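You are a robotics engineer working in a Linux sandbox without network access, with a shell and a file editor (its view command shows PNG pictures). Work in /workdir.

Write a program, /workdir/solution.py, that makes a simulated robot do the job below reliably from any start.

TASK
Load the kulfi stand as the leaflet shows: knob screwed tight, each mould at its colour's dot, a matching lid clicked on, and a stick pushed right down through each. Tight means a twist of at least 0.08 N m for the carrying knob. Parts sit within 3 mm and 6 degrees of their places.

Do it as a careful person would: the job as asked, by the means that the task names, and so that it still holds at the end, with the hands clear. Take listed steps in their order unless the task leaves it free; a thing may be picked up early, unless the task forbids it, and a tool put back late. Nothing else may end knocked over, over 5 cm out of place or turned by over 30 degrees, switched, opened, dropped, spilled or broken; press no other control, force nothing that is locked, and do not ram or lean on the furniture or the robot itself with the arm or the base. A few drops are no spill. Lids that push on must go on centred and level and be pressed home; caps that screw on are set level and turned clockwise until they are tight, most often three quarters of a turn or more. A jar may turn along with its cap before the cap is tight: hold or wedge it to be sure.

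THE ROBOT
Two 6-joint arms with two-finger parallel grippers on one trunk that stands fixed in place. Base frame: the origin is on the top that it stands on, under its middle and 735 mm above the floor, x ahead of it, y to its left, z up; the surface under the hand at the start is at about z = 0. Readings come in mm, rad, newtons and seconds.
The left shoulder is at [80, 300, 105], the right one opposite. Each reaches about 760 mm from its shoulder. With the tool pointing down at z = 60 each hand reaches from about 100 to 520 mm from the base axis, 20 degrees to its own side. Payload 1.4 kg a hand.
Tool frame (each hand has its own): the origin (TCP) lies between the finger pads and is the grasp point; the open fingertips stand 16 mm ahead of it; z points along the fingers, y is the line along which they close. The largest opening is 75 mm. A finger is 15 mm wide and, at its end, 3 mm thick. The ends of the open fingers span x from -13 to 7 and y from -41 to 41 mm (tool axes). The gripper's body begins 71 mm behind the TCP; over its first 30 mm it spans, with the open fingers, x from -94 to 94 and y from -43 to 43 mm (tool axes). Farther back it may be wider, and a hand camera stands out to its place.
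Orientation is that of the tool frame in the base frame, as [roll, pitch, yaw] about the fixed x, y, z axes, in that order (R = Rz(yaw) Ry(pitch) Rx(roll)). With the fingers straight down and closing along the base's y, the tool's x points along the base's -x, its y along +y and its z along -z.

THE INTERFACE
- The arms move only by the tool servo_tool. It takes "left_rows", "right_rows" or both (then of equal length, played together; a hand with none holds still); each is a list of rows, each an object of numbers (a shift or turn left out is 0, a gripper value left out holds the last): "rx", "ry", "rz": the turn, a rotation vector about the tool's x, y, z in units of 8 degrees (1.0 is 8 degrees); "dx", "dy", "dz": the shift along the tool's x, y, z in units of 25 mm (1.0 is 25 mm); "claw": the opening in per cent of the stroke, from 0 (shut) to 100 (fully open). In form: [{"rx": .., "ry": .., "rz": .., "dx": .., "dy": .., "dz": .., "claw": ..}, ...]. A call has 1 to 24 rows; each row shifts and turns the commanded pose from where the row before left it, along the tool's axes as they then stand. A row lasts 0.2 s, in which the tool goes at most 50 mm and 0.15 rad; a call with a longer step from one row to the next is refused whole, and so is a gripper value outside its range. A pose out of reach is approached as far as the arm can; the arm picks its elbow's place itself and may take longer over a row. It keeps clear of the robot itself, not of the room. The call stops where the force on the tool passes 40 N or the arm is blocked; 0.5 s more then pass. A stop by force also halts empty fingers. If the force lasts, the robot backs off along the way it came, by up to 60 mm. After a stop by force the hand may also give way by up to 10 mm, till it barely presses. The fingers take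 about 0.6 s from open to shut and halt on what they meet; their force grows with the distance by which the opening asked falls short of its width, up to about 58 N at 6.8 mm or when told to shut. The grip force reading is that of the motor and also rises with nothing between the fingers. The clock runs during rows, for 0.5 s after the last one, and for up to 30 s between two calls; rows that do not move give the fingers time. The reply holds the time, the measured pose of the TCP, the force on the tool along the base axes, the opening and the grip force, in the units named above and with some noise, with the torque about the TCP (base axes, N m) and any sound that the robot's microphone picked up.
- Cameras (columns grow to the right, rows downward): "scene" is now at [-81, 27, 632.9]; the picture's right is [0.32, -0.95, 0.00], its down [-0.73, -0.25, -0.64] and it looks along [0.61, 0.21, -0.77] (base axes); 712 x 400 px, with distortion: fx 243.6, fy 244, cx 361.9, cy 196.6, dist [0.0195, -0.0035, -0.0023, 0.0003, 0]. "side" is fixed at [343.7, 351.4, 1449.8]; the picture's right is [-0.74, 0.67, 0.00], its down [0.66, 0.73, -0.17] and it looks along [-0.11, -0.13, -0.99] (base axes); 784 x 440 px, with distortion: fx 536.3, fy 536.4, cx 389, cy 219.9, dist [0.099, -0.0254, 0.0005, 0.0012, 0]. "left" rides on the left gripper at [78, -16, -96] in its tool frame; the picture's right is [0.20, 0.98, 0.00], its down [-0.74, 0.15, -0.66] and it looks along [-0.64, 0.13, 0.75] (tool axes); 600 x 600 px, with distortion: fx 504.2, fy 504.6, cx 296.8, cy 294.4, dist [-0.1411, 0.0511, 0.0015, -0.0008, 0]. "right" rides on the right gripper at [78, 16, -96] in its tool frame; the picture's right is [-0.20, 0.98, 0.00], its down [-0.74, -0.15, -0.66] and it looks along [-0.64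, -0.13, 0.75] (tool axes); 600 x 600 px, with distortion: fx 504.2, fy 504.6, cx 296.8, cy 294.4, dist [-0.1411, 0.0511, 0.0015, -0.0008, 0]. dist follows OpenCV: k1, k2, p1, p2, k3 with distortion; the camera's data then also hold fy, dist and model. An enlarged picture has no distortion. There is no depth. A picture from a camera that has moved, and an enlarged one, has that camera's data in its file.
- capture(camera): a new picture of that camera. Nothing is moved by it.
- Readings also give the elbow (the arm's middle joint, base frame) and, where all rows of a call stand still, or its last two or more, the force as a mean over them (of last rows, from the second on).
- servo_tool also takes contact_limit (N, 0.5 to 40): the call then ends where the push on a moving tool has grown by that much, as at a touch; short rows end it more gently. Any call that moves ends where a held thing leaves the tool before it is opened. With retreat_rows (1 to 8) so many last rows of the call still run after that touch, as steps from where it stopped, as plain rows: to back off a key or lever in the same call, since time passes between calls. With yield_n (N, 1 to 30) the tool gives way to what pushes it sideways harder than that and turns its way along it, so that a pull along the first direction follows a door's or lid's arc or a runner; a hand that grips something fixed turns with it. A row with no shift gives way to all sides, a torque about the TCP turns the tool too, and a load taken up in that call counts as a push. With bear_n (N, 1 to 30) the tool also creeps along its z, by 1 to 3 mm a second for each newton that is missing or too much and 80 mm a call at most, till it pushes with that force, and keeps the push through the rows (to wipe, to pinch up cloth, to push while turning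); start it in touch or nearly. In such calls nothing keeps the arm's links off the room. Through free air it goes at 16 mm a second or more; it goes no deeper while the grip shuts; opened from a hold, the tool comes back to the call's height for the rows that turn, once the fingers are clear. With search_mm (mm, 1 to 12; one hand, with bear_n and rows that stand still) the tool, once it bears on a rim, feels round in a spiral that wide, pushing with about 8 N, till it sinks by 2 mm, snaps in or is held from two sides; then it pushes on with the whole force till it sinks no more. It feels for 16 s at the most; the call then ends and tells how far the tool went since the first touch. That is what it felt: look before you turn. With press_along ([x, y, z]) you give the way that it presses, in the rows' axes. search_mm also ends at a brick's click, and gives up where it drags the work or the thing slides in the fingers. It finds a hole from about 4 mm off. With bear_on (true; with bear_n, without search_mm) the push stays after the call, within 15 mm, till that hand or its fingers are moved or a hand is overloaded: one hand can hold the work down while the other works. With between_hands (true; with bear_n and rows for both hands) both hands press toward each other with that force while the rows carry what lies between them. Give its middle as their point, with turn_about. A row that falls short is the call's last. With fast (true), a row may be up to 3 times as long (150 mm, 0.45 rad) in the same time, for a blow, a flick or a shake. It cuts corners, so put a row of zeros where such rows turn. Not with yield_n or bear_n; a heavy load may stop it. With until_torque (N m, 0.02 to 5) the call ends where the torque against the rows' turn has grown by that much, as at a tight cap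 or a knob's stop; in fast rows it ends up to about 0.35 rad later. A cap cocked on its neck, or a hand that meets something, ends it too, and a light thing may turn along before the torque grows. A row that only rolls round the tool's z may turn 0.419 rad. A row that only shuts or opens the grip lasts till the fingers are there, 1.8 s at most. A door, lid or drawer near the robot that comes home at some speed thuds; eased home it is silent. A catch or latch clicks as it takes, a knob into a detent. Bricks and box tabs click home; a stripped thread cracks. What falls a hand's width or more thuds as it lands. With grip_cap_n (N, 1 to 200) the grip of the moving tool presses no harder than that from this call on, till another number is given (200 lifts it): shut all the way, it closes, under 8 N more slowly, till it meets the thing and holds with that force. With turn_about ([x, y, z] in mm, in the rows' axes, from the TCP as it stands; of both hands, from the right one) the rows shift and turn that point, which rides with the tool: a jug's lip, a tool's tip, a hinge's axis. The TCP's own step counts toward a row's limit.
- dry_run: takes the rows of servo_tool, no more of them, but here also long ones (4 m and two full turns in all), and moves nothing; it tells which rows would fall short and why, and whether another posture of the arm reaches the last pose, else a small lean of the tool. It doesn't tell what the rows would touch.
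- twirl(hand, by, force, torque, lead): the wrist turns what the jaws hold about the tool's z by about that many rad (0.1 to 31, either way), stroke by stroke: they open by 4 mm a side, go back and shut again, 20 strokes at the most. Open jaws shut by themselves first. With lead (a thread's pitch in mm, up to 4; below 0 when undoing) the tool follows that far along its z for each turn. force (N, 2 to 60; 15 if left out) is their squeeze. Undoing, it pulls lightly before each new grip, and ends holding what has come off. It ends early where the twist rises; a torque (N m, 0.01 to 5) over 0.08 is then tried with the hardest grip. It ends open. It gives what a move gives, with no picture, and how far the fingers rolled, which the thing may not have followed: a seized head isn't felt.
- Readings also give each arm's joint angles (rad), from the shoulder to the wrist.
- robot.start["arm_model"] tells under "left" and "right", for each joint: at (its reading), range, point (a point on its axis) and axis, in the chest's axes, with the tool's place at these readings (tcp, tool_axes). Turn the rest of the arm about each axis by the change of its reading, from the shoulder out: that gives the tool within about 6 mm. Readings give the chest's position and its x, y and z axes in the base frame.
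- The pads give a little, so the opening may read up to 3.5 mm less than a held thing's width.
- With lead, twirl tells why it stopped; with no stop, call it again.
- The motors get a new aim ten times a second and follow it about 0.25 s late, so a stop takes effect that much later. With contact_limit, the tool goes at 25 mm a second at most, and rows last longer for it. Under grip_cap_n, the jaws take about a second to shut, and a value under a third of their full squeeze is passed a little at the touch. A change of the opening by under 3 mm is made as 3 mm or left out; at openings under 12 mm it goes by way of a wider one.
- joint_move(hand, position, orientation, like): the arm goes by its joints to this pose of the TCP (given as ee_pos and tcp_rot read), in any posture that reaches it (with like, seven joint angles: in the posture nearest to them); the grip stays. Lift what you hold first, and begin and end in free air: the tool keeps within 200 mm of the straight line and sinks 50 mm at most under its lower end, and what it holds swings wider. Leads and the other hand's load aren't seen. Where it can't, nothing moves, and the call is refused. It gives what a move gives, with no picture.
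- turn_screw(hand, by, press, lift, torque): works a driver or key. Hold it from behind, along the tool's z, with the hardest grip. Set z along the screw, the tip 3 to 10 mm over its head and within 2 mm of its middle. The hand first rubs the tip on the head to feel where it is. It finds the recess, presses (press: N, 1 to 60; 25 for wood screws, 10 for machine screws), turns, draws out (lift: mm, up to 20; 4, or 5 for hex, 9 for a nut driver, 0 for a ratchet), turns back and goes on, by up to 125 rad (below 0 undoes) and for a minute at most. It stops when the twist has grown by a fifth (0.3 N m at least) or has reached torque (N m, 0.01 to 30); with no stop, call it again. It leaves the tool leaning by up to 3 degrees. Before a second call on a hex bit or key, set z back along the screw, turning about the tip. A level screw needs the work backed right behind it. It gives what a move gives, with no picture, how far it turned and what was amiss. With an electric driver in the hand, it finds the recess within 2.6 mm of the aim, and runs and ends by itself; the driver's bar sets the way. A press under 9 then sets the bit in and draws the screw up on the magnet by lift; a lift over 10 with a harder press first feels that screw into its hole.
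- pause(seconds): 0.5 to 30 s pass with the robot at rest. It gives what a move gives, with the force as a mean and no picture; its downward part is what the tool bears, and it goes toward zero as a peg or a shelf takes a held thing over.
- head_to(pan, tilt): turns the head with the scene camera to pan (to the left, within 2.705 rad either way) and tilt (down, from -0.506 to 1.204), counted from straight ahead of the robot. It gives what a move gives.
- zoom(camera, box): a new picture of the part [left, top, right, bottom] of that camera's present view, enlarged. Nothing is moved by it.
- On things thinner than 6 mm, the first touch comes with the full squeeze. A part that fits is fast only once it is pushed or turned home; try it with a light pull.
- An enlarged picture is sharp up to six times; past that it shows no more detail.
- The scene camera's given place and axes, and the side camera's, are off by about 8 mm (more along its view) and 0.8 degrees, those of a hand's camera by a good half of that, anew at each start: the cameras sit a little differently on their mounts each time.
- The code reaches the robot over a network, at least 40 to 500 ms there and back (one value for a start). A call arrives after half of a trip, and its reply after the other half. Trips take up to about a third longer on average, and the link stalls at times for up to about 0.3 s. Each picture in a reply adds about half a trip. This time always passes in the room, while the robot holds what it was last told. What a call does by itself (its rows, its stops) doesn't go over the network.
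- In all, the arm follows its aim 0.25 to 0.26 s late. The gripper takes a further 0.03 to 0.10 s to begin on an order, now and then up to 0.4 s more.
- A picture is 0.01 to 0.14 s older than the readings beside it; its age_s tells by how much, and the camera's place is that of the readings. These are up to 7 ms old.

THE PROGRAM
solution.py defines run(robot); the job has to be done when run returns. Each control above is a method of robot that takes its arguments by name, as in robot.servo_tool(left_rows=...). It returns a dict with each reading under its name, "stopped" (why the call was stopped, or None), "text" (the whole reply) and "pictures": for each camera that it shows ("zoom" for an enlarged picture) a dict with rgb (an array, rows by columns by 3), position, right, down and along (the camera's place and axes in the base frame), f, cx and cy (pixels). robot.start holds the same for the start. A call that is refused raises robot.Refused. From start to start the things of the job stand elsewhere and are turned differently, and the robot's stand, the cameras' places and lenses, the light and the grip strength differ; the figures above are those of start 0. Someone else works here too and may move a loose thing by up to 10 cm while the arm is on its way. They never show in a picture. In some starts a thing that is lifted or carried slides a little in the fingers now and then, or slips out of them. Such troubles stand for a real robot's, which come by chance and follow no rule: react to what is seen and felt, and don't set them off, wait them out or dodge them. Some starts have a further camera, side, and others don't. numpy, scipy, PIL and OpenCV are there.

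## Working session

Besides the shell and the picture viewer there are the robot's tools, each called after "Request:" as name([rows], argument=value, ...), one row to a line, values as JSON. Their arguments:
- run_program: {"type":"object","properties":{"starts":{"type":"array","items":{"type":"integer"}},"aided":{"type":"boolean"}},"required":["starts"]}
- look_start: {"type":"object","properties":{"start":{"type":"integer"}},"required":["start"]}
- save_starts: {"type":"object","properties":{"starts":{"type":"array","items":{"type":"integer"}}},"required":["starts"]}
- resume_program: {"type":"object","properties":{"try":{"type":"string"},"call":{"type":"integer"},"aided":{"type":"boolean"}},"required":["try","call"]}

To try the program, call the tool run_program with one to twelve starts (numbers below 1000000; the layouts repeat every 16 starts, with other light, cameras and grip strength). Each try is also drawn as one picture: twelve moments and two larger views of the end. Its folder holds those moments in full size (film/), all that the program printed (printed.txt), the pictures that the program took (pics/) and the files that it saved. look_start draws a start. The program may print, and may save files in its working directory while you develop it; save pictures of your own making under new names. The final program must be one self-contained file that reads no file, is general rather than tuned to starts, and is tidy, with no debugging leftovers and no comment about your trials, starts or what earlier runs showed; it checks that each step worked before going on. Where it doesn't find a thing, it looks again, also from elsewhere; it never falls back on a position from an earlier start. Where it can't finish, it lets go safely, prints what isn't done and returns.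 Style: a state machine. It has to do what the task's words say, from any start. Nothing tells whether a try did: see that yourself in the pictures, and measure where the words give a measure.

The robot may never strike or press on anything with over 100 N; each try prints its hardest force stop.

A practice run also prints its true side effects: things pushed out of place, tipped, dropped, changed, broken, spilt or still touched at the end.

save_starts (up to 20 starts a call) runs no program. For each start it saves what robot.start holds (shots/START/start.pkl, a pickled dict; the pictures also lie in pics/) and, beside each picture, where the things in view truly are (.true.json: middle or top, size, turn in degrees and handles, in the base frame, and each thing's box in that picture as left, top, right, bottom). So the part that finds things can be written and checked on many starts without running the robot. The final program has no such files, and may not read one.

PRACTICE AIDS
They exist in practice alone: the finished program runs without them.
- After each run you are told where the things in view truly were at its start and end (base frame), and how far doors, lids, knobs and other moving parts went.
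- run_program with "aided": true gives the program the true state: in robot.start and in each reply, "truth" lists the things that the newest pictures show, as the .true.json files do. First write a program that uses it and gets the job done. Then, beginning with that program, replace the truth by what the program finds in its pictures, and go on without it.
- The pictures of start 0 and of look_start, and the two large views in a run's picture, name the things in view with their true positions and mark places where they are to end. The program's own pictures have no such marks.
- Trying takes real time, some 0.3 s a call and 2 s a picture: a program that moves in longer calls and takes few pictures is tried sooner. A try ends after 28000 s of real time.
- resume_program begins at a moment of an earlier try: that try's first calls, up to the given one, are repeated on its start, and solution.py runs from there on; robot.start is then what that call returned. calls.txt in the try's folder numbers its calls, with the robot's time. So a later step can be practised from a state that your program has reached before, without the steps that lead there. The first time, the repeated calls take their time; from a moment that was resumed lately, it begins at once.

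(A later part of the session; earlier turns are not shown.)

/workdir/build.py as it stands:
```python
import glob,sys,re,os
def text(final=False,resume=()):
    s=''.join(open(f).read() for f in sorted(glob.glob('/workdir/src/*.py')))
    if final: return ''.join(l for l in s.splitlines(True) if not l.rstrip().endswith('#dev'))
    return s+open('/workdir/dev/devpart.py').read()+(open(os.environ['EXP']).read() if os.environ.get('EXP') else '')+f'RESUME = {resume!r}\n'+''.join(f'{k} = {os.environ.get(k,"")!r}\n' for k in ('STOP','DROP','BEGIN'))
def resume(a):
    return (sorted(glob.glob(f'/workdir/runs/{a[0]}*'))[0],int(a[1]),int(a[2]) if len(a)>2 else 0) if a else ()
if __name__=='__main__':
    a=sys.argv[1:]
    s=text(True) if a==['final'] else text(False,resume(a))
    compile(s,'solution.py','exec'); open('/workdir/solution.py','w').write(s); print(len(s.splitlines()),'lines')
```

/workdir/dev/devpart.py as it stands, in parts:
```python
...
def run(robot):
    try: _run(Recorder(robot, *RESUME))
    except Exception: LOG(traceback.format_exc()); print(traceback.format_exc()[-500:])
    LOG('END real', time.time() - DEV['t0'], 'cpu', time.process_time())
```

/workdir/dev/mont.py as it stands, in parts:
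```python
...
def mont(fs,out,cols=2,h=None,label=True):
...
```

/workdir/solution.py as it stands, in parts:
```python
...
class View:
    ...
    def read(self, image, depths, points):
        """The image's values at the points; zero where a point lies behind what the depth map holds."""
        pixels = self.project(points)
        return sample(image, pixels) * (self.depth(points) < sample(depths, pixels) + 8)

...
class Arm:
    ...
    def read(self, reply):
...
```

```bash
cd /workdir && python3 build.py final && awk 'length>120' solution.py; grep -nE "LOG|SHOW|DEV|#dev|truth|open\(" solution.py; wc solution.py; python3 -c "import ast;ast.parse(open('solution.py').read())"; python3 -m pyflakes solution.py 2>&1 | head; cp solution.py final_043.bak; grep -n "TROUBLE" runs/042_start177/log.txt runs/042_start184/log.txt | cut -c1-200
```

```text
2378 lines
  2378  14849 121734 solution.py
python3.13: No module named pyflakes
runs/042_start177/log.txt:2327:976|1391 TROUBLE the stick is not seen where it was
runs/042_start177/log.txt:2617:1032|1483 TROUBLE the stick is not seen where it was
runs/042_start184/log.txt:2055:814|1233 TROUBLE the left arm has something in its way
```

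```bash
cd /workdir && sed -n 2300,2345p runs/042_start177/log.txt | cut -c1-200; echo ......; sed -n 2030,2062p runs/042_start184/log.txt | cut -c1-220
```

```text
966|1374 STATE choose rss 333 peak 381 cpu 110
966|1374 STATE push rss 333 peak 381 cpu 110
967|1377    servo r 13 {'contact_limit': 22} [217.8, -94.9, 154.1] F [0.5, 2.6, 1.8] T [-0.05, 0.04, -0.02] o 5.6 49.4  
967|1377      truth bamboo stick (225.0, -105.0, 109.0) 1 
968|1379    servo r 8 {'bear_n': 13, 'press_along': [0.3273387332083837, -0.0040651522855608135, 0.9448983163697684]} [217.0, -94.2, 144.4] F [-1.7, -2.1, 11.6] T [-0.43, 0.2, -0.01] o 5.6 49.7  
968|1379      truth bamboo stick (225.0, -105.0, 100.0) 0 
969|1380    servo r 4 {'contact_limit': 0.5} [216.5, -96.2, 147.1] F [-2.1, -1.9, -0.5] T [-0.07, 0.0, -0.02] o 5.6 49.7 stopped in row 2 (right hand): the force on the tool changed by as muc stopped 
969|1380      truth mango kulfi mould (224.0, -106.0, 63.0) 0 
969|1380      truth bamboo stick (224.0, -106.0, 103.0) 1 
969|1380      truth mould lid (224.0, -107.0, 107.0) 0 
969|1380 after push (3.8016375350909293, 1.3379436661039819, 0.027173192369052922)
970|1381    servo r 1  [217.6, -94.5, 142.7] F [-0.2, -0.8, -1.2] T [-0.03, -0.03, 0.02] o 18.5 0.0  
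970|1381      truth bamboo stick (224.0, -107.0, 101.0) 0 
970|1381      truth mould lid (224.0, -106.0, 107.0) 0 
971|1383    servo r 7 {'contact_limit': 22} [217.9, -94.2, 173.1] F [-0.7, -1.9, -1.9] T [0.03, -0.02, -0.02] o 18.5 0.0  
971|1383 STATE verify rss 333 peak 381 cpu 110
972|1383 see register 0.76 yaw 0.26 sup 0.73 [-0.91 -1.71 -0.41] lean 0.02 d [-0.47 -0.69 -0.32]
972|1383 see stick True sup 0.92 [ 218.88 -107.11   44.1 ] lean 0.68 d [-1.01 -1.15 -2.12]
972|1383 seated stick True (0.9605009710020042, -0.4036748090681357, 0.00789358631828924)
972|1383 STATE choose rss 333 peak 381 cpu 110
972|1383 STATE fetch rss 333 peak 381 cpu 110
972|1383 plan_grip stick cost 18.72 (96, 0, 20, 33)
972|1383 route 10 3
973|1386    servo r 1  [217.0, -94.2, 189.1] F [1.4, 1.0, 1.1] T [-0.05, 0.02, 0.01] o 39.6 0.0  
974|1388    servo r 6  [261.1, -135.1, 211.9] F [-2.5, -1.0, -4.5] T [0.01, -0.05, -0.06] o 39.6 0.0  
975|1391    servo r 13  [351.3, -284.1, 146.2] F [6.9, -1.5, 4.6] T [0.05, 0.1, 0.04] o 39.6 0.0  
976|1391 see stick False sup 0.06 [ 340.12 -287.35   11.21] lean 0.91 d [-2.93  1.26 -0.02]
976|1391 TROUBLE the stick is not seen where it was
976|1391 STATE recover rss 333 peak 381 cpu 111
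977|1394    servo r 10 {'contact_limit': 22} [350.0, -284.8, 190.7] F [-2.2, 0.6, -2.1] T [-0.01, -0.01, 0.0] o 39.6 0.2  
977|1394 route 20 1
978|1398    servo r 19  [248.0, -426.0, 209.2] F [1.3, 0.2, 0.4] T [0.0, 0.01, 0.05] o 39.6 0.0  
979|1398 see stand sup 0.48 [ 276.58 -140.21   63.85] lean 0.69
979|1398 STATE check rss 333 peak 381 cpu 111
979|1398 route 20 1
980|1401    servo r 12  [232.9, -112.1, 217.5] F [0.6, -0.7, 0.4] T [0.0, 0.0, 0.03] o 74.6 0.1  
981|1401 see register 0.80 yaw 0.16 sup 0.71 [ 0.24 -2.11  0.4 ] lean 0.02 d [ 0.67 -1.34  0.32]
981|1401 route 20 1
982|1404    servo r 9  [239.4, -157.2, 222.6] F [2.0, 4.4, 5.3] T [-0.11, 0.07, -0.08] o 74.6 0.0  
983|1404 see register 0.78 yaw -0.33 sup 0.74 [ 1.38  1.75 -0.56] lean 0.04 d [ 0.51  0.22 -0.36]
983|1404 route 20 1
984|1407    servo r 9  [279.5, -181.5, 219.3] F [-2.3, 0.5, -2.6] T [0.0, -0.04, -0.07] o 74.6 0.1  
985|1407 see register 0.80 yaw 0.13 sup 0.71 [-1.5  -0.29 -0.92] lean 0.06 d [-1.21  0.44 -0.72]
985|1407 see stick True sup 0.9 [ 333.29 -109.49   44.24] lean 0.28 d [0.52 0.08 0.74]
985|1407 see stick True sup 0.86 [ 333.47 -109.8    44.11] lean 0.45 d [ 0.7  -0.39  0.61]
985|1407 see stick True sup 0.91 [ 334.28 -106.26   42.07] lean 0.79 d [ 1.24  2.83 -1.43]
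......
802|1218 see register 0.73 yaw 0.04 sup 0.7 [0.12 0.03 0.08] lean 0.0 d [0.19 0.2  0.09]
802|1218 see orange lid True sup 0.8 [ 225.14 -109.22   98.88] lean 0.59 d [1.84 1.6  0.18]
802|1218 seated orange lid True (0.18278711025896321, 0.680266554446753, 0.009209015824855397)
802|1218 STATE choose rss 338 peak 353 cpu 102
802|1218 STATE fetch rss 338 peak 353 cpu 102
802|1218 route 20 3
803|1219    servo r 1  [223.1, -108.0, 160.9] F [4.8, 0.9, 1.7] T [-0.04, 0.01, 0.07] o 60.0 0.0  
804|1221    servo r 5  [273.3, -185.4, 225.0] F [-2.3, 0.3, -4.3] T [0.02, -0.04, -0.1] o 60.0 0.1  
805|1223    servo r 9  [232.8, -415.4, 203.6] F [0.4, 0.1, -0.9] T [-0.06, -0.03, -0.07] o 60.0 0.1  
805|1223 plan_grip pink lid cost 560.27 (7, 12.5, -60, 14)
805|1223 route 20 1
806|1227    servo l 12  [165.3, 328.2, 68.9] F [-0.7, 2.7, 1.4] T [-0.1, 0.05, -0.01] o 62.8 0.0  
807|1227 see pink lid True sup 0.93 [167.24 337.44  13.03] lean 23.6 d [ 2.53 -0.54  1.65]
808|1227    dry_r l 1  None F None T None o None None  every row is in reach
808|1227 settle [ 2.84  2.46 -9.2 ] 1.25
809|1228    servo l 3  [166.8, 329.8, 60.8] F [0.4, -1.7, 0.7] T [-0.01, 0.0, 0.03] o 62.8 0.1  
809|1228 settle [ 1.61  0.61 -1.92] 0.24
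810|1230    servo l 7 {'contact_limit': 22} [169.9, 333.7, 36.1] F [0.1, -0.9, 4.0] T [-0.26, -0.52, 0.08] o 62.8 0.0  
811|1230 see pink lid True sup 0.96 [167.52 337.36  12.27] lean 23.59 d [ 0.28 -0.09 -0.76]
811|1230 take off [-2.91 -0.19  3.77]
811|1230 settle [ 0.12  0.49 -4.72] 0.56
812|1232    servo l 1  [169.9, 333.7, 35.9] F [-0.4, -1.0, 8.2] T [-0.51, -0.94, 0.11] o 62.8 0.0  
812|1232 settle [-0.21  0.25 -5.23] 0.57
813|1232    servo l 1  [169.8, 333.5, 35.7] F [-1.5, 0.2, 13.2] T [-0.96, -1.63, 0.26] o 62.4 0.0  
814|1233    servo l 4 {'contact_limit': 0.5} [167.4, 333.4, 39.3] F [-0.2, -0.6, 1.0] T [-0.06, 0.15, 0.01] o 62.8 0.1 stopped in row 1 (left hand): the force on the tool changed by as much stopped in row 1 (left hand): 
814|1233 TROUBLE the left arm has something in its way
814|1233 STATE recover rss 338 peak 353 cpu 103
815|1237    servo l 14 {'contact_limit': 22} [169.4, 334.3, 97.6] F [1.6, -0.1, -0.3] T [0.02, -0.01, 0.01] o 62.8 0.2  
815|1237 route 20 1
816|1240    servo l 12  [223.7, 416.6, 202.2] F [1.8, -0.7, 1.2] T [0.05, 0.18, 0.02] o 62.8 0.0  
817|1240 see stand None
817|1240 STATE check rss 338 peak 353 cpu 103
817|1240 route 20 1
```

Request:
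run_program(starts=[224,225,226,227,228,229,230,231])

```text
start 224: the program ran to its end; ended at 2068 s after 1137 calls; force stops 0; side effects: none; picture: runs/043_start224/film.png
truly, at the start (base frame, mm): pista kulfi mould middle [288.0, 505.0, 57.0], turned -90.0 degrees; bamboo stick middle [208.0, -285.0, 70.0], turned -90.0 degrees; mango kulfi mould middle [128.0, 431.0, 17.0], turned -101.0 degrees; bamboo stick middle [278.0, -285.0, 70.0], turned -90.0 degrees; rose kulfi mould middle [363.0, 505.0, 57.0], turned -90.0 degrees; bamboo stick middle [348.0, -285.0, 70.0], turned -90.0 degrees; pista kulfi mould middle [363.0, 425.0, 57.0], turned -90.0 degrees; bamboo stick middle [228.0, -335.0, 70.0], turned -90.0 degrees; mango kulfi mould middle [213.0, 505.0, 57.0], turned -90.0 degrees; bamboo stick middle [298.0, -335.0, 70.0], turned -90.0 degrees; rose kulfi mould middle [288.0, 425.0, 57.0], turned -90.0 degrees; bamboo stick middle [368.0, -335.0, 70.0], turned -90.0 degrees; carrying knob middle [373.0, -20.0, 29.0], turned -90.0 degrees; mould lid middle [288.0, 250.0, 21.0], turned -90.0 degrees; mould lid middle [367.0, 335.0, 21.0], turned -90.0 degrees; mould lid middle [191.0, 323.0, 21.0], turned 2.0 degrees
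truly, at the end (base frame, mm): pista kulfi mould middle [281.0, -206.0, 63.0], turned 157.0 degrees; bamboo stick middle [340.0, -108.0, 101.0], turned -43.0 degrees; mango kulfi mould middle [338.0, -174.0, 63.0], turned -180.0 degrees; bamboo stick middle [338.0, -174.0, 101.0], turned -48.0 degrees; rose kulfi mould middle [224.0, -172.0, 63.0], turned 134.0 degrees; bamboo stick middle [282.0, -206.0, 101.0], turned -21.0 degrees; pista kulfi mould middle [284.0, -74.0, 63.0], turned -179.0 degrees; bamboo stick middle [284.0, -74.0, 101.0], turned -6.0 degrees; mango kulfi mould middle [225.0, -106.0, 63.0], turned 62.0 degrees; bamboo stick middle [225.0, -107.0, 101.0], turned -28.0 degrees; rose kulfi mould middle [341.0, -108.0, 63.0], turned 113.0 degrees; bamboo stick middle [223.0, -173.0, 101.0], turned -40.0 degrees; carrying knob middle [283.0, -140.0, 147.0], turned -45.0 degrees; mould lid middle [281.0, -206.0, 107.0], turned -135.0 degrees; mould lid middle [225.0, -106.0, 107.0], turned 119.0 degrees; mould lid middle [341.0, -108.0, 107.0], turned -170.0 degrees
fetch: the left arm finds no free way
The kulfi stand is loaded.

start 225: the program ran to its end; ended at 1603 s after 1085 calls; force stops 0; side effects: none; picture: runs/043_start225/film.png
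truly, at the start (base frame, mm): pista kulfi mould middle [288.0, 505.0, 57.0], turned -90.0 degrees; bamboo stick middle [208.0, -285.0, 70.0], turned -90.0 degrees; mango kulfi mould middle [213.0, 425.0, 57.0], turned -90.0 degrees; bamboo stick middle [278.0, -285.0, 70.0], turned -90.0 degrees; rose kulfi mould middle [363.0, 505.0, 57.0], turned -90.0 degrees; bamboo stick middle [348.0, -285.0, 70.0], turned -90.0 degrees; pista kulfi mould middle [363.0, 425.0, 57.0], turned -90.0 degrees; bamboo stick middle [228.0, -335.0, 70.0], turned -90.0 degrees; mango kulfi mould middle [123.0, 486.0, 16.0], turned -80.0 degrees; bamboo stick middle [298.0, -335.0, 70.0], turned -90.0 degrees; rose kulfi mould middle [288.0, 425.0, 57.0], turned -90.0 degrees; bamboo stick middle [368.0, -335.0, 70.0], turned -90.0 degrees; carrying knob middle [373.0, -20.0, 29.0], turned -90.0 degrees; mould lid middle [296.0, 200.0, 20.0], turned 51.0 degrees; mould lid middle [367.0, 335.0, 21.0], turned -90.0 degrees; mould lid middle [194.0, 335.0, 21.0], turned 22.0 degrees
truly, at the end (base frame, mm): pista kulfi mould middle [276.0, -204.0, 63.0], turned 155.0 degrees; bamboo stick middle [342.0, -112.0, 101.0], turned -47.0 degrees; mango kulfi mould middle [228.0, -101.0, 63.0], turned 65.0 degrees; bamboo stick middle [336.0, -177.0, 101.0], turned 15.0 degrees; rose kulfi mould middle [222.0, -165.0, 63.0], turned 150.0 degrees; bamboo stick middle [275.0, -204.0, 101.0], turned -27.0 degrees; pista kulfi mould middle [288.0, -72.0, 63.0], turned -142.0 degrees; bamboo stick middle [287.0, -72.0, 101.0], turned -5.0 degrees; mango kulfi mould middle [336.0, -176.0, 63.0], turned 160.0 degrees; bamboo stick middle [228.0, -101.0, 101.0], turned -21.0 degrees; rose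 kulfi mould middle [343.0, -111.0, 63.0], turned 102.0 degrees; bamboo stick middle [221.0, -166.0, 101.0], turned -68.0 degrees; carrying knob middle [282.0, -138.0, 147.0], turned -102.0 degrees; mould lid middle [288.0, -72.0, 107.0], turned 122.0 degrees; mould lid middle [228.0, -101.0, 107.0], turned 106.0 degrees; mould lid middle [343.0, -111.0, 107.0], turned -97.0 degrees
fetch: the green mould slipped out of the fingers
The kulfi stand is loaded.

start 226: the program ran to its end; ended at 1690 s after 1043 calls; force stops 0; side effects: none; picture: runs/043_start226/film.png
truly, at the start (base frame, mm): pista kulfi mould middle [262.0, 442.0, 57.0], turned -90.0 degrees; bamboo stick middle [208.0, -335.0, 70.0], turned -90.0 degrees; mango kulfi mould middle [188.0, 361.0, 57.0], turned -90.0 degrees; bamboo stick middle [278.0, -335.0, 70.0], turned -90.0 degrees; rose kulfi mould middle [337.0, 442.0, 57.0], turned -90.0 degrees; bamboo stick middle [348.0, -335.0, 70.0], turned -90.0 degrees; pista kulfi mould middle [338.0, 362.0, 57.0], turned -90.0 degrees; bamboo stick middle [228.0, -385.0, 70.0], turned -90.0 degrees; mango kulfi mould middle [187.0, 441.0, 57.0], turned -90.0 degrees; bamboo stick middle [298.0, -385.0, 70.0], turned -90.0 degrees; rose kulfi mould middle [263.0, 362.0, 57.0], turned -90.0 degrees; carrying knob middle [373.0, -70.0, 29.0], turned -90.0 degrees; mould lid middle [264.0, 187.0, 21.0], turned -90.0 degrees; mould lid middle [342.0, 272.0, 21.0], turned -90.0 degrees; mould lid middle [184.0, 271.0, 21.0], turned -90.0 degrees; mould lid middle [343.0, 187.0, 21.0], turned -90.0 degrees
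truly, at the end (base frame, mm): pista kulfi mould middle [279.0, -256.0, 63.0], turned 172.0 degrees; bamboo stick middle [341.0, -158.0, 101.0], turned -38.0 degrees; mango kulfi mould middle [338.0, -225.0, 63.0], turned 28.0 degrees; bamboo stick middle [285.0, -123.0, 101.0], turned 18.0 degrees; rose kulfi mould middle [224.0, -221.0, 63.0], turned 133.0 degrees; bamboo stick middle [226.0, -154.0, 101.0], turned -61.0 degrees; pista kulfi mould middle [286.0, -123.0, 63.0], turned -178.0 degrees; bamboo stick middle [337.0, -225.0, 101.0], turned -55.0 degrees; mango kulfi mould middle [227.0, -154.0, 63.0], turned 50.0 degrees; bamboo stick middle [279.0, -256.0, 101.0], turned -57.0 degrees; rose kulfi mould middle [341.0, -158.0, 63.0], turned 117.0 degrees; bamboo stick middle [224.0, -221.0, 101.0], turned -43.0 degrees; carrying knob middle [283.0, -189.0, 147.0], turned -107.0 degrees; mould lid middle [286.0, -123.0, 107.0], turned -140.0 degrees; mould lid middle [227.0, -154.0, 107.0], turned 118.0 degrees; mould lid middle [341.0, -158.0, 107.0], turned 86.0 degrees
fetch: the pink lid is not seen where it was
The kulfi stand is loaded.

start 227: the program ran to its end; ended at 1639 s after 1055 calls; force stops 0; side effects: none; picture: runs/043_start227/film.png
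truly, at the start (base frame, mm): pista kulfi mould middle [288.0, 455.0, 57.0], turned -90.0 degrees; bamboo stick middle [208.0, -335.0, 70.0], turned -90.0 degrees; mango kulfi mould middle [213.0, 375.0, 57.0], turned -90.0 degrees; bamboo stick middle [278.0, -335.0, 70.0], turned -90.0 degrees; rose kulfi mould middle [363.0, 455.0, 57.0], turned -90.0 degrees; bamboo stick middle [348.0, -335.0, 70.0], turned -90.0 degrees; pista kulfi mould middle [363.0, 375.0, 57.0], turned -90.0 degrees; bamboo stick middle [228.0, -385.0, 70.0], turned -90.0 degrees; mango kulfi mould middle [213.0, 455.0, 57.0], turned -90.0 degrees; bamboo stick middle [298.0, -385.0, 70.0], turned -90.0 degrees; rose kulfi mould middle [288.0, 375.0, 57.0], turned -90.0 degrees; bamboo stick middle [368.0, -385.0, 70.0], turned -90.0 degrees; carrying knob middle [373.0, -70.0, 29.0], turned -90.0 degrees; mould lid middle [297.0, 146.0, 18.0], turned 88.0 degrees; mould lid middle [367.0, 285.0, 21.0], turned -90.0 degrees; mould lid middle [186.0, 299.0, 21.0], turned 162.0 degrees
truly, at the end (base frame, mm): pista kulfi mould middle [278.0, -254.0, 63.0], turned 179.0 degrees; bamboo stick middle [339.0, -158.0, 101.0], turned -55.0 degrees; mango kulfi mould middle [338.0, -223.0, 63.0], turned 43.0 degrees; bamboo stick middle [284.0, -123.0, 101.0], turned 24.0 degrees; rose kulfi mould middle [223.0, -219.0, 63.0], turned 119.0 degrees; bamboo stick middle [226.0, -153.0, 101.0], turned -65.0 degrees; pista kulfi mould middle [283.0, -123.0, 63.0], turned 162.0 degrees; bamboo stick middle [337.0, -224.0, 101.0], turned -55.0 degrees; mango kulfi mould middle [225.0, -153.0, 63.0], turned 64.0 degrees; bamboo stick middle [278.0, -255.0, 101.0], turned -58.0 degrees; rose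 kulfi mould middle [339.0, -157.0, 63.0], turned 116.0 degrees; bamboo stick middle [223.0, -219.0, 101.0], turned -47.0 degrees; carrying knob middle [281.0, -188.0, 147.0], turned -107.0 degrees; mould lid middle [283.0, -123.0, 107.0], turned 99.0 degrees; mould lid middle [225.0, -153.0, 107.0], turned 118.0 degrees; mould lid middle [223.0, -219.0, 107.0], turned 25.0 degrees
The kulfi stand is loaded.

start 228: the program ran to its end; ended at 1897 s after 1086 calls; force stops 0; side effects: none; picture: runs/043_start228/film.png
truly, at the start (base frame, mm): pista kulfi mould middle [288.0, 455.0, 57.0], turned -90.0 degrees; bamboo stick middle [208.0, -335.0, 70.0], turned -90.0 degrees; mango kulfi mould middle [213.0, 375.0, 57.0], turned -90.0 degrees; bamboo stick middle [278.0, -335.0, 70.0], turned -90.0 degrees; rose kulfi mould middle [363.0, 455.0, 57.0], turned -90.0 degrees; bamboo stick middle [348.0, -335.0, 70.0], turned -90.0 degrees; pista kulfi mould middle [363.0, 375.0, 57.0], turned -90.0 degrees; bamboo stick middle [228.0, -385.0, 70.0], turned -90.0 degrees; mango kulfi mould middle [213.0, 455.0, 57.0], turned -90.0 degrees; bamboo stick middle [298.0, -385.0, 70.0], turned -90.0 degrees; rose kulfi mould middle [288.0, 375.0, 57.0], turned -90.0 degrees; carrying knob middle [373.0, -70.0, 29.0], turned -90.0 degrees; mould lid middle [289.0, 189.0, 21.0], turned -144.0 degrees; mould lid middle [367.0, 285.0, 21.0], turned -90.0 degrees; mould lid middle [198.0, 231.0, 21.0], turned 135.0 degrees; mould lid middle [365.0, 156.0, 21.0], turned 172.0 degrees
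truly, at the end (base frame, mm): pista kulfi mould middle [280.0, -257.0, 63.0], turned 167.0 degrees; bamboo stick middle [340.0, -159.0, 101.0], turned -38.0 degrees; mango kulfi mould middle [339.0, -224.0, 63.0], turned 20.0 degrees; bamboo stick middle [284.0, -125.0, 101.0], turned -4.0 degrees; rose kulfi mould middle [224.0, -221.0, 63.0], turned 157.0 degrees; bamboo stick middle [226.0, -156.0, 101.0], turned -68.0 degrees; pista kulfi mould middle [284.0, -124.0, 63.0], turned -175.0 degrees; bamboo stick middle [338.0, -224.0, 101.0], turned -59.0 degrees; mango kulfi mould middle [225.0, -156.0, 63.0], turned 66.0 degrees; bamboo stick middle [280.0, -258.0, 101.0], turned -55.0 degrees; rose kulfi mould middle [340.0, -159.0, 63.0], turned 113.0 degrees; bamboo stick middle [223.0, -222.0, 101.0], turned -54.0 degrees; carrying knob middle [282.0, -190.0, 147.0], turned -61.0 degrees; mould lid middle [284.0, -124.0, 107.0], turned 162.0 degrees; mould lid middle [225.0, -156.0, 107.0], turned 118.0 degrees; mould lid middle [340.0, -159.0, 107.0], turned -3.0 degrees
fetch: the orange lid is not seen where it was
The kulfi stand is loaded.

start 229: the program ran to its end; ended at 1668 s after 1160 calls; force stops 0; side effects: none; picture: runs/043_start229/film.png
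truly, at the start (base frame, mm): pista kulfi mould middle [257.0, 451.0, 57.0], turned -88.0 degrees; bamboo stick middle [208.0, -335.0, 70.0], turned -90.0 degrees; mango kulfi mould middle [185.0, 369.0, 57.0], turned -88.0 degrees; bamboo stick middle [278.0, -335.0, 70.0], turned -90.0 degrees; rose kulfi mould middle [332.0, 453.0, 57.0], turned -88.0 degrees; bamboo stick middle [348.0, -335.0, 70.0], turned -90.0 degrees; pista kulfi mould middle [335.0, 373.0, 57.0], turned -88.0 degrees; bamboo stick middle [228.0, -385.0, 70.0], turned -90.0 degrees; mango kulfi mould middle [182.0, 449.0, 57.0], turned -88.0 degrees; bamboo stick middle [298.0, -385.0, 70.0], turned -90.0 degrees; rose kulfi mould middle [260.0, 371.0, 57.0], turned -88.0 degrees; bamboo stick middle [368.0, -385.0, 70.0], turned -90.0 degrees; carrying knob middle [373.0, -70.0, 29.0], turned -90.0 degrees; mould lid middle [247.0, 144.0, 19.0], turned -71.0 degrees; mould lid middle [342.0, 283.0, 21.0], turned -88.0 degrees; mould lid middle [184.0, 279.0, 21.0], turned -88.0 degrees
truly, at the end (base frame, mm): pista kulfi mould middle [281.0, -256.0, 63.0], turned 173.0 degrees; bamboo stick middle [341.0, -158.0, 101.0], turned -45.0 degrees; mango kulfi mould middle [339.0, -224.0, 63.0], turned 37.0 degrees; bamboo stick middle [285.0, -125.0, 101.0], turned 25.0 degrees; rose kulfi mould middle [225.0, -220.0, 63.0], turned 32.0 degrees; bamboo stick middle [227.0, -156.0, 101.0], turned -33.0 degrees; pista kulfi mould middle [285.0, -124.0, 63.0], turned -170.0 degrees; bamboo stick middle [339.0, -225.0, 101.0], turned -47.0 degrees; mango kulfi mould middle [227.0, -156.0, 63.0], turned 57.0 degrees; bamboo stick middle [280.0, -256.0, 101.0], turned -59.0 degrees; rose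 kulfi mould middle [341.0, -157.0, 63.0], turned 113.0 degrees; bamboo stick middle [224.0, -221.0, 101.0], turned -46.0 degrees; carrying knob middle [283.0, -189.0, 147.0], turned -107.0 degrees; mould lid middle [285.0, -124.0, 107.0], turned 7.0 degrees; mould lid middle [227.0, -156.0, 107.0], turned 90.0 degrees; mould lid middle [341.0, -157.0, 107.0], turned 108.0 degrees
fetch: the pink mould slipped out of the fingers
fetch: the orange lid is not seen where it was
The kulfi stand is loaded.

start 230: the program ran to its end; ended at 1865 s after 1069 calls; force stops 0; side effects: none; picture: runs/043_start230/film.png
truly, at the start (base frame, mm): pista kulfi mould middle [238.0, 505.0, 57.0], turned -90.0 degrees; bamboo stick middle [158.0, -285.0, 70.0], turned -90.0 degrees; mango kulfi mould middle [163.0, 425.0, 57.0], turned -90.0 degrees; bamboo stick middle [228.0, -285.0, 70.0], turned -90.0 degrees; rose kulfi mould middle [313.0, 505.0, 57.0], turned -90.0 degrees; bamboo stick middle [298.0, -285.0, 70.0], turned -90.0 degrees; pista kulfi mould middle [313.0, 425.0, 57.0], turned -90.0 degrees; bamboo stick middle [178.0, -335.0, 70.0], turned -90.0 degrees; mango kulfi mould middle [163.0, 505.0, 57.0], turned -90.0 degrees; bamboo stick middle [248.0, -335.0, 70.0], turned -90.0 degrees; rose kulfi mould middle [238.0, 425.0, 57.0], turned -90.0 degrees; bamboo stick middle [318.0, -335.0, 70.0], turned -90.0 degrees; carrying knob middle [323.0, -20.0, 29.0], turned -90.0 degrees; mould lid middle [272.0, 241.0, 21.0], turned -179.0 degrees; mould lid middle [317.0, 335.0, 21.0], turned -90.0 degrees; mould lid middle [159.0, 335.0, 21.0], turned -90.0 degrees
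truly, at the end (base frame, mm): pista kulfi mould middle [230.0, -206.0, 63.0], turned 168.0 degrees; bamboo stick middle [229.0, -206.0, 101.0], turned -51.0 degrees; mango kulfi mould middle [289.0, -174.0, 63.0], turned -127.0 degrees; bamboo stick middle [290.0, -109.0, 101.0], turned -39.0 degrees; rose kulfi mould middle [175.0, -171.0, 63.0], turned 152.0 degrees; bamboo stick middle [288.0, -174.0, 101.0], turned 7.0 degrees; pista kulfi mould middle [235.0, -73.0, 63.0], turned 174.0 degrees; bamboo stick middle [176.0, -171.0, 101.0], turned 11.0 degrees; mango kulfi mould middle [177.0, -105.0, 63.0], turned 82.0 degrees; bamboo stick middle [235.0, -74.0, 101.0], turned -3.0 degrees; rose kulfi mould middle [291.0, -108.0, 63.0], turned 96.0 degrees; bamboo stick middle [176.0, -106.0, 101.0], turned -26.0 degrees; carrying knob middle [233.0, -139.0, 147.0], turned -98.0 degrees; mould lid middle [230.0, -206.0, 107.0], turned 127.0 degrees; mould lid middle [177.0, -105.0, 107.0], turned 111.0 degrees; mould lid middle [175.0, -171.0, 107.0], turned 126.0 degrees
The kulfi stand is loaded.

start 231: the program ran to its end; ended at 1453 s after 1094 calls; force stops 0; side effects: none; picture: runs/043_start231/film.png
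truly, at the start (base frame, mm): pista kulfi mould middle [280.0, 454.0, 57.0], turned -90.0 degrees; bamboo stick middle [208.0, -335.0, 70.0], turned -90.0 degrees; mango kulfi mould middle [205.0, 375.0, 57.0], turned -90.0 degrees; bamboo stick middle [278.0, -335.0, 70.0], turned -90.0 degrees; rose kulfi mould middle [355.0, 454.0, 57.0], turned -90.0 degrees; bamboo stick middle [348.0, -335.0, 70.0], turned -90.0 degrees; pista kulfi mould middle [355.0, 374.0, 57.0], turned -90.0 degrees; bamboo stick middle [228.0, -385.0, 70.0], turned -90.0 degrees; mango kulfi mould middle [205.0, 455.0, 57.0], turned -90.0 degrees; bamboo stick middle [298.0, -385.0, 70.0], turned -90.0 degrees; rose kulfi mould middle [280.0, 374.0, 57.0], turned -90.0 degrees; bamboo stick middle [368.0, -385.0, 70.0], turned -90.0 degrees; carrying knob middle [373.0, -70.0, 29.0], turned -90.0 degrees; mould lid middle [279.0, 199.0, 21.0], turned -90.0 degrees; mould lid middle [358.0, 284.0, 21.0], turned -90.0 degrees; mould lid middle [200.0, 285.0, 21.0], turned -90.0 degrees
truly, at the end (base frame, mm): pista kulfi mould middle [281.0, -255.0, 63.0], turned 155.0 degrees; bamboo stick middle [339.0, -157.0, 101.0], turned -31.0 degrees; mango kulfi mould middle [338.0, -224.0, 63.0], turned 12.0 degrees; bamboo stick middle [284.0, -125.0, 101.0], turned 23.0 degrees; rose kulfi mould middle [224.0, -221.0, 63.0], turned 102.0 degrees; bamboo stick middle [225.0, -156.0, 101.0], turned -48.0 degrees; pista kulfi mould middle [283.0, -124.0, 63.0], turned 111.0 degrees; bamboo stick middle [338.0, -224.0, 101.0], turned -53.0 degrees; mango kulfi mould middle [226.0, -156.0, 63.0], turned 43.0 degrees; bamboo stick middle [280.0, -255.0, 101.0], turned -60.0 degrees; rose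 kulfi mould middle [340.0, -157.0, 63.0], turned 104.0 degrees; bamboo stick middle [224.0, -221.0, 101.0], turned -45.0 degrees; carrying knob middle [282.0, -189.0, 147.0], turned -106.0 degrees; mould lid middle [283.0, -124.0, 107.0], turned -159.0 degrees; mould lid middle [226.0, -156.0, 107.0], turned 103.0 degrees; mould lid middle [340.0, -157.0, 107.0], turned 95.0 degrees
The kulfi stand is loaded.
```

```bash
cd /workdir; ls runs/043_start224 runs/043_start224/film; python3 -c "
from PIL import Image
import glob
for f in sorted(glob.glob('runs/043_start224/film/*'))+['runs/043_start224/film.png']: print(f, Image.open(f).size)"
```

```text
runs/043_start224:
calls.txt
film
film.png
pics
printed.txt
solution.py

runs/043_start224/film:
00_0s.png
01_55s.png
02_103s.png
03_190s.png
04_312s.png
05_497s.png
06_762s.png
07_942s.png
08_1161s.png
09_1430s.png
10_1760s.png
11_2068s.png
runs/043_start224/film/00_0s.png (640, 400)
runs/043_start224/film/01_55s.png (640, 400)
runs/043_start224/film/02_103s.png (640, 400)
runs/043_start224/film/03_190s.png (640, 400)
runs/043_start224/film/04_312s.png (640, 400)
runs/043_start224/film/05_497s.png (640, 400)
runs/043_start224/film/06_762s.png (640, 400)
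runs/043_start224/film/07_942s.png (640, 400)
runs/043_start224/film/08_1161s.png (640, 400)
runs/043_start224/film/09_1430s.png (640, 400)
runs/043_start224/film/10_1760s.png (640, 400)
runs/043_start224/film/11_2068s.png (640, 400)
runs/043_start224/film.png (1280, 1000)
```

View /workdir/runs/043_start224/film.png

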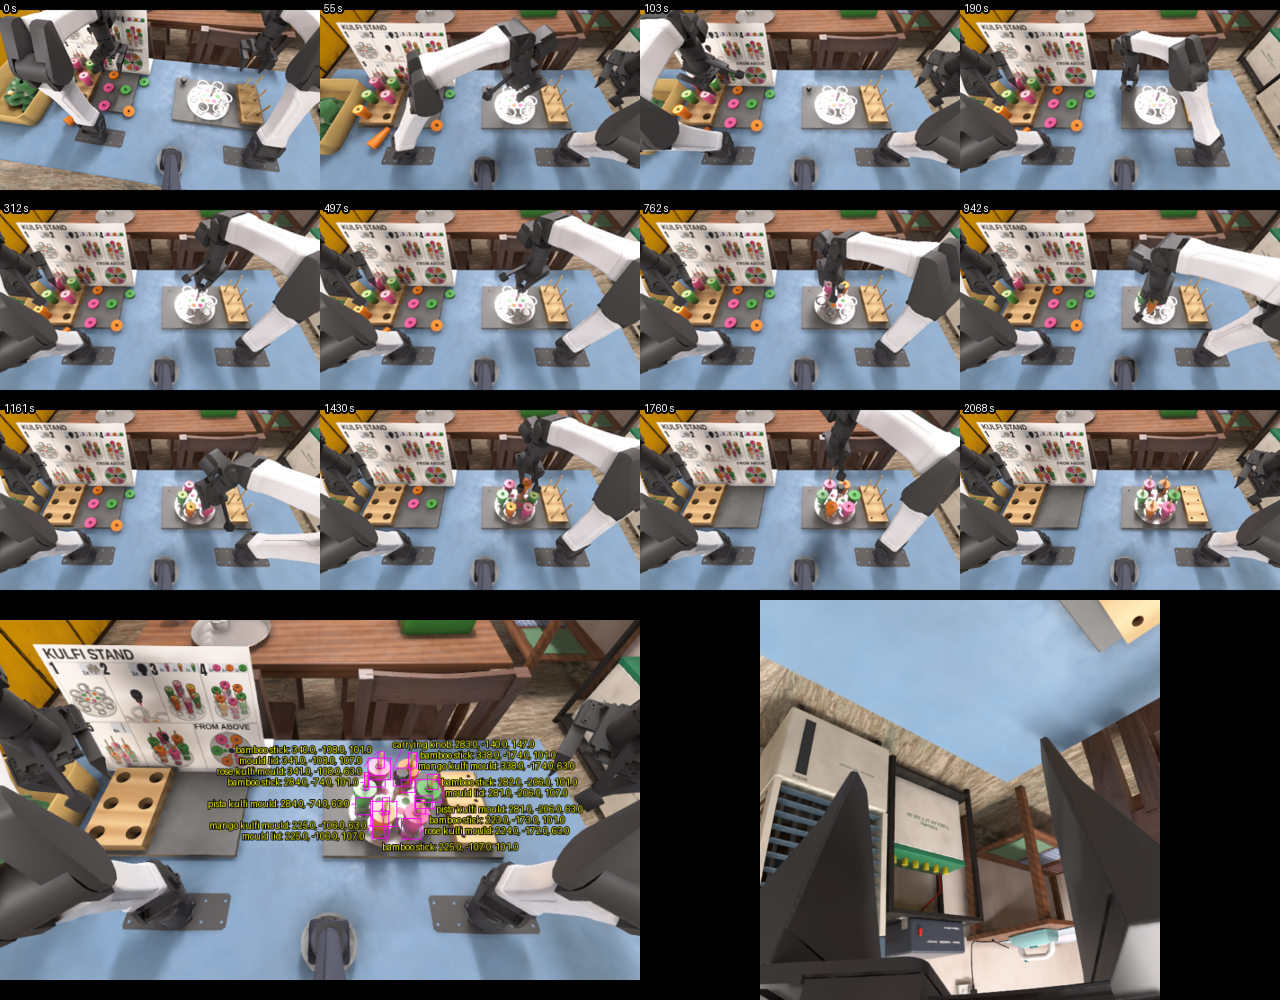

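```bash
cd /workdir && ls runs/043_start224/pics | tail -12; cat dev/mont.py; cat > dev/fin.py <<'E'
import sys,glob,subprocess
fs=[]
for r in sys.argv[1:]:
    d=glob.glob(f'/workdir/runs/*_start{r}')[-1] if '_' not in r else f'/workdir/runs/{r}'
    z=sorted(glob.glob(d+'/pics/*zoom*.png'),key=lambda f:int(f.split('/')[-1].split('_')[0]))
    fs+= [z[-3],z[-1]]
print(fs)
subprocess.run(['python3','/workdir/dev/mont.py','4','400']+fs)
E
python3 dev/fin.py 224 225 226 227 228 229 230 231
```

```text
989_zoom.json
989_zoom.png
992_zoom.json
992_zoom.png
993_zoom.json
993_zoom.png
995_zoom.json
995_zoom.png
997_zoom.json
997_zoom.png
999_zoom.json
999_zoom.png
import sys,cv2,numpy as np
def mont(fs,out,cols=2,h=None,label=True):
    ims=[cv2.imread(f) if isinstance(f,str) else f for f in fs]
    if h: ims=[cv2.resize(i,(int(i.shape[1]*h/i.shape[0]),h),interpolation=cv2.INTER_AREA) for i in ims]
    W=max(i.shape[1] for i in ims);rows=[]
    for a in range(0,len(ims),cols):
        H=max(i.shape[0] for i in ims[a:a+cols]); row=np.zeros((H,W*cols,3),np.uint8)
        for j,i in enumerate(ims[a:a+cols]):
            row[:i.shape[0],j*W:j*W+i.shape[1]]=i
            if label and isinstance(fs[a+j],str): cv2.putText(row,fs[a+j].split('/')[-1][:-4],(j*W+4,16),0,0.5,(0,255,255),1)
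        rows.append(row)
    cv2.imwrite(out,np.vstack(rows))
if __name__=='__main__':
    mont(sys.argv[3:],'/tmp/a.png',int(sys.argv[1]),int(sys.argv[2]) or None)
['/workdir/runs/043_start224/pics/1198_zoom.png', '/workdir/runs/043_start224/pics/1203_zoom.png', '/workdir/runs/043_start225/pics/1141_zoom.png', '/workdir/runs/043_start225/pics/1145_zoom.png', '/workdir/runs/043_start226/pics/1100_zoom.png', '/workdir/runs/043_start226/pics/1104_zoom.png', '/workdir/runs/043_start227/pics/1111_zoom.png', '/workdir/runs/043_start227/pics/1116_zoom.png', '/workdir/runs/043_start228/pics/1148_zoom.png', '/workdir/runs/043_start228/pics/1152_zoom.png', '/workdir/runs/043_start229/pics/1218_zoom.png', '/workdir/runs/043_start229/pics/1222_zoom.png', '/workdir/runs/043_start230/pics/1130_zoom.png', '/workdir/runs/043_start230/pics/1134_zoom.png', '/workdir/runs/043_start231/pics/1148_zoom.png', '/workdir/runs/043_start231/pics/1152_zoom.png']
```

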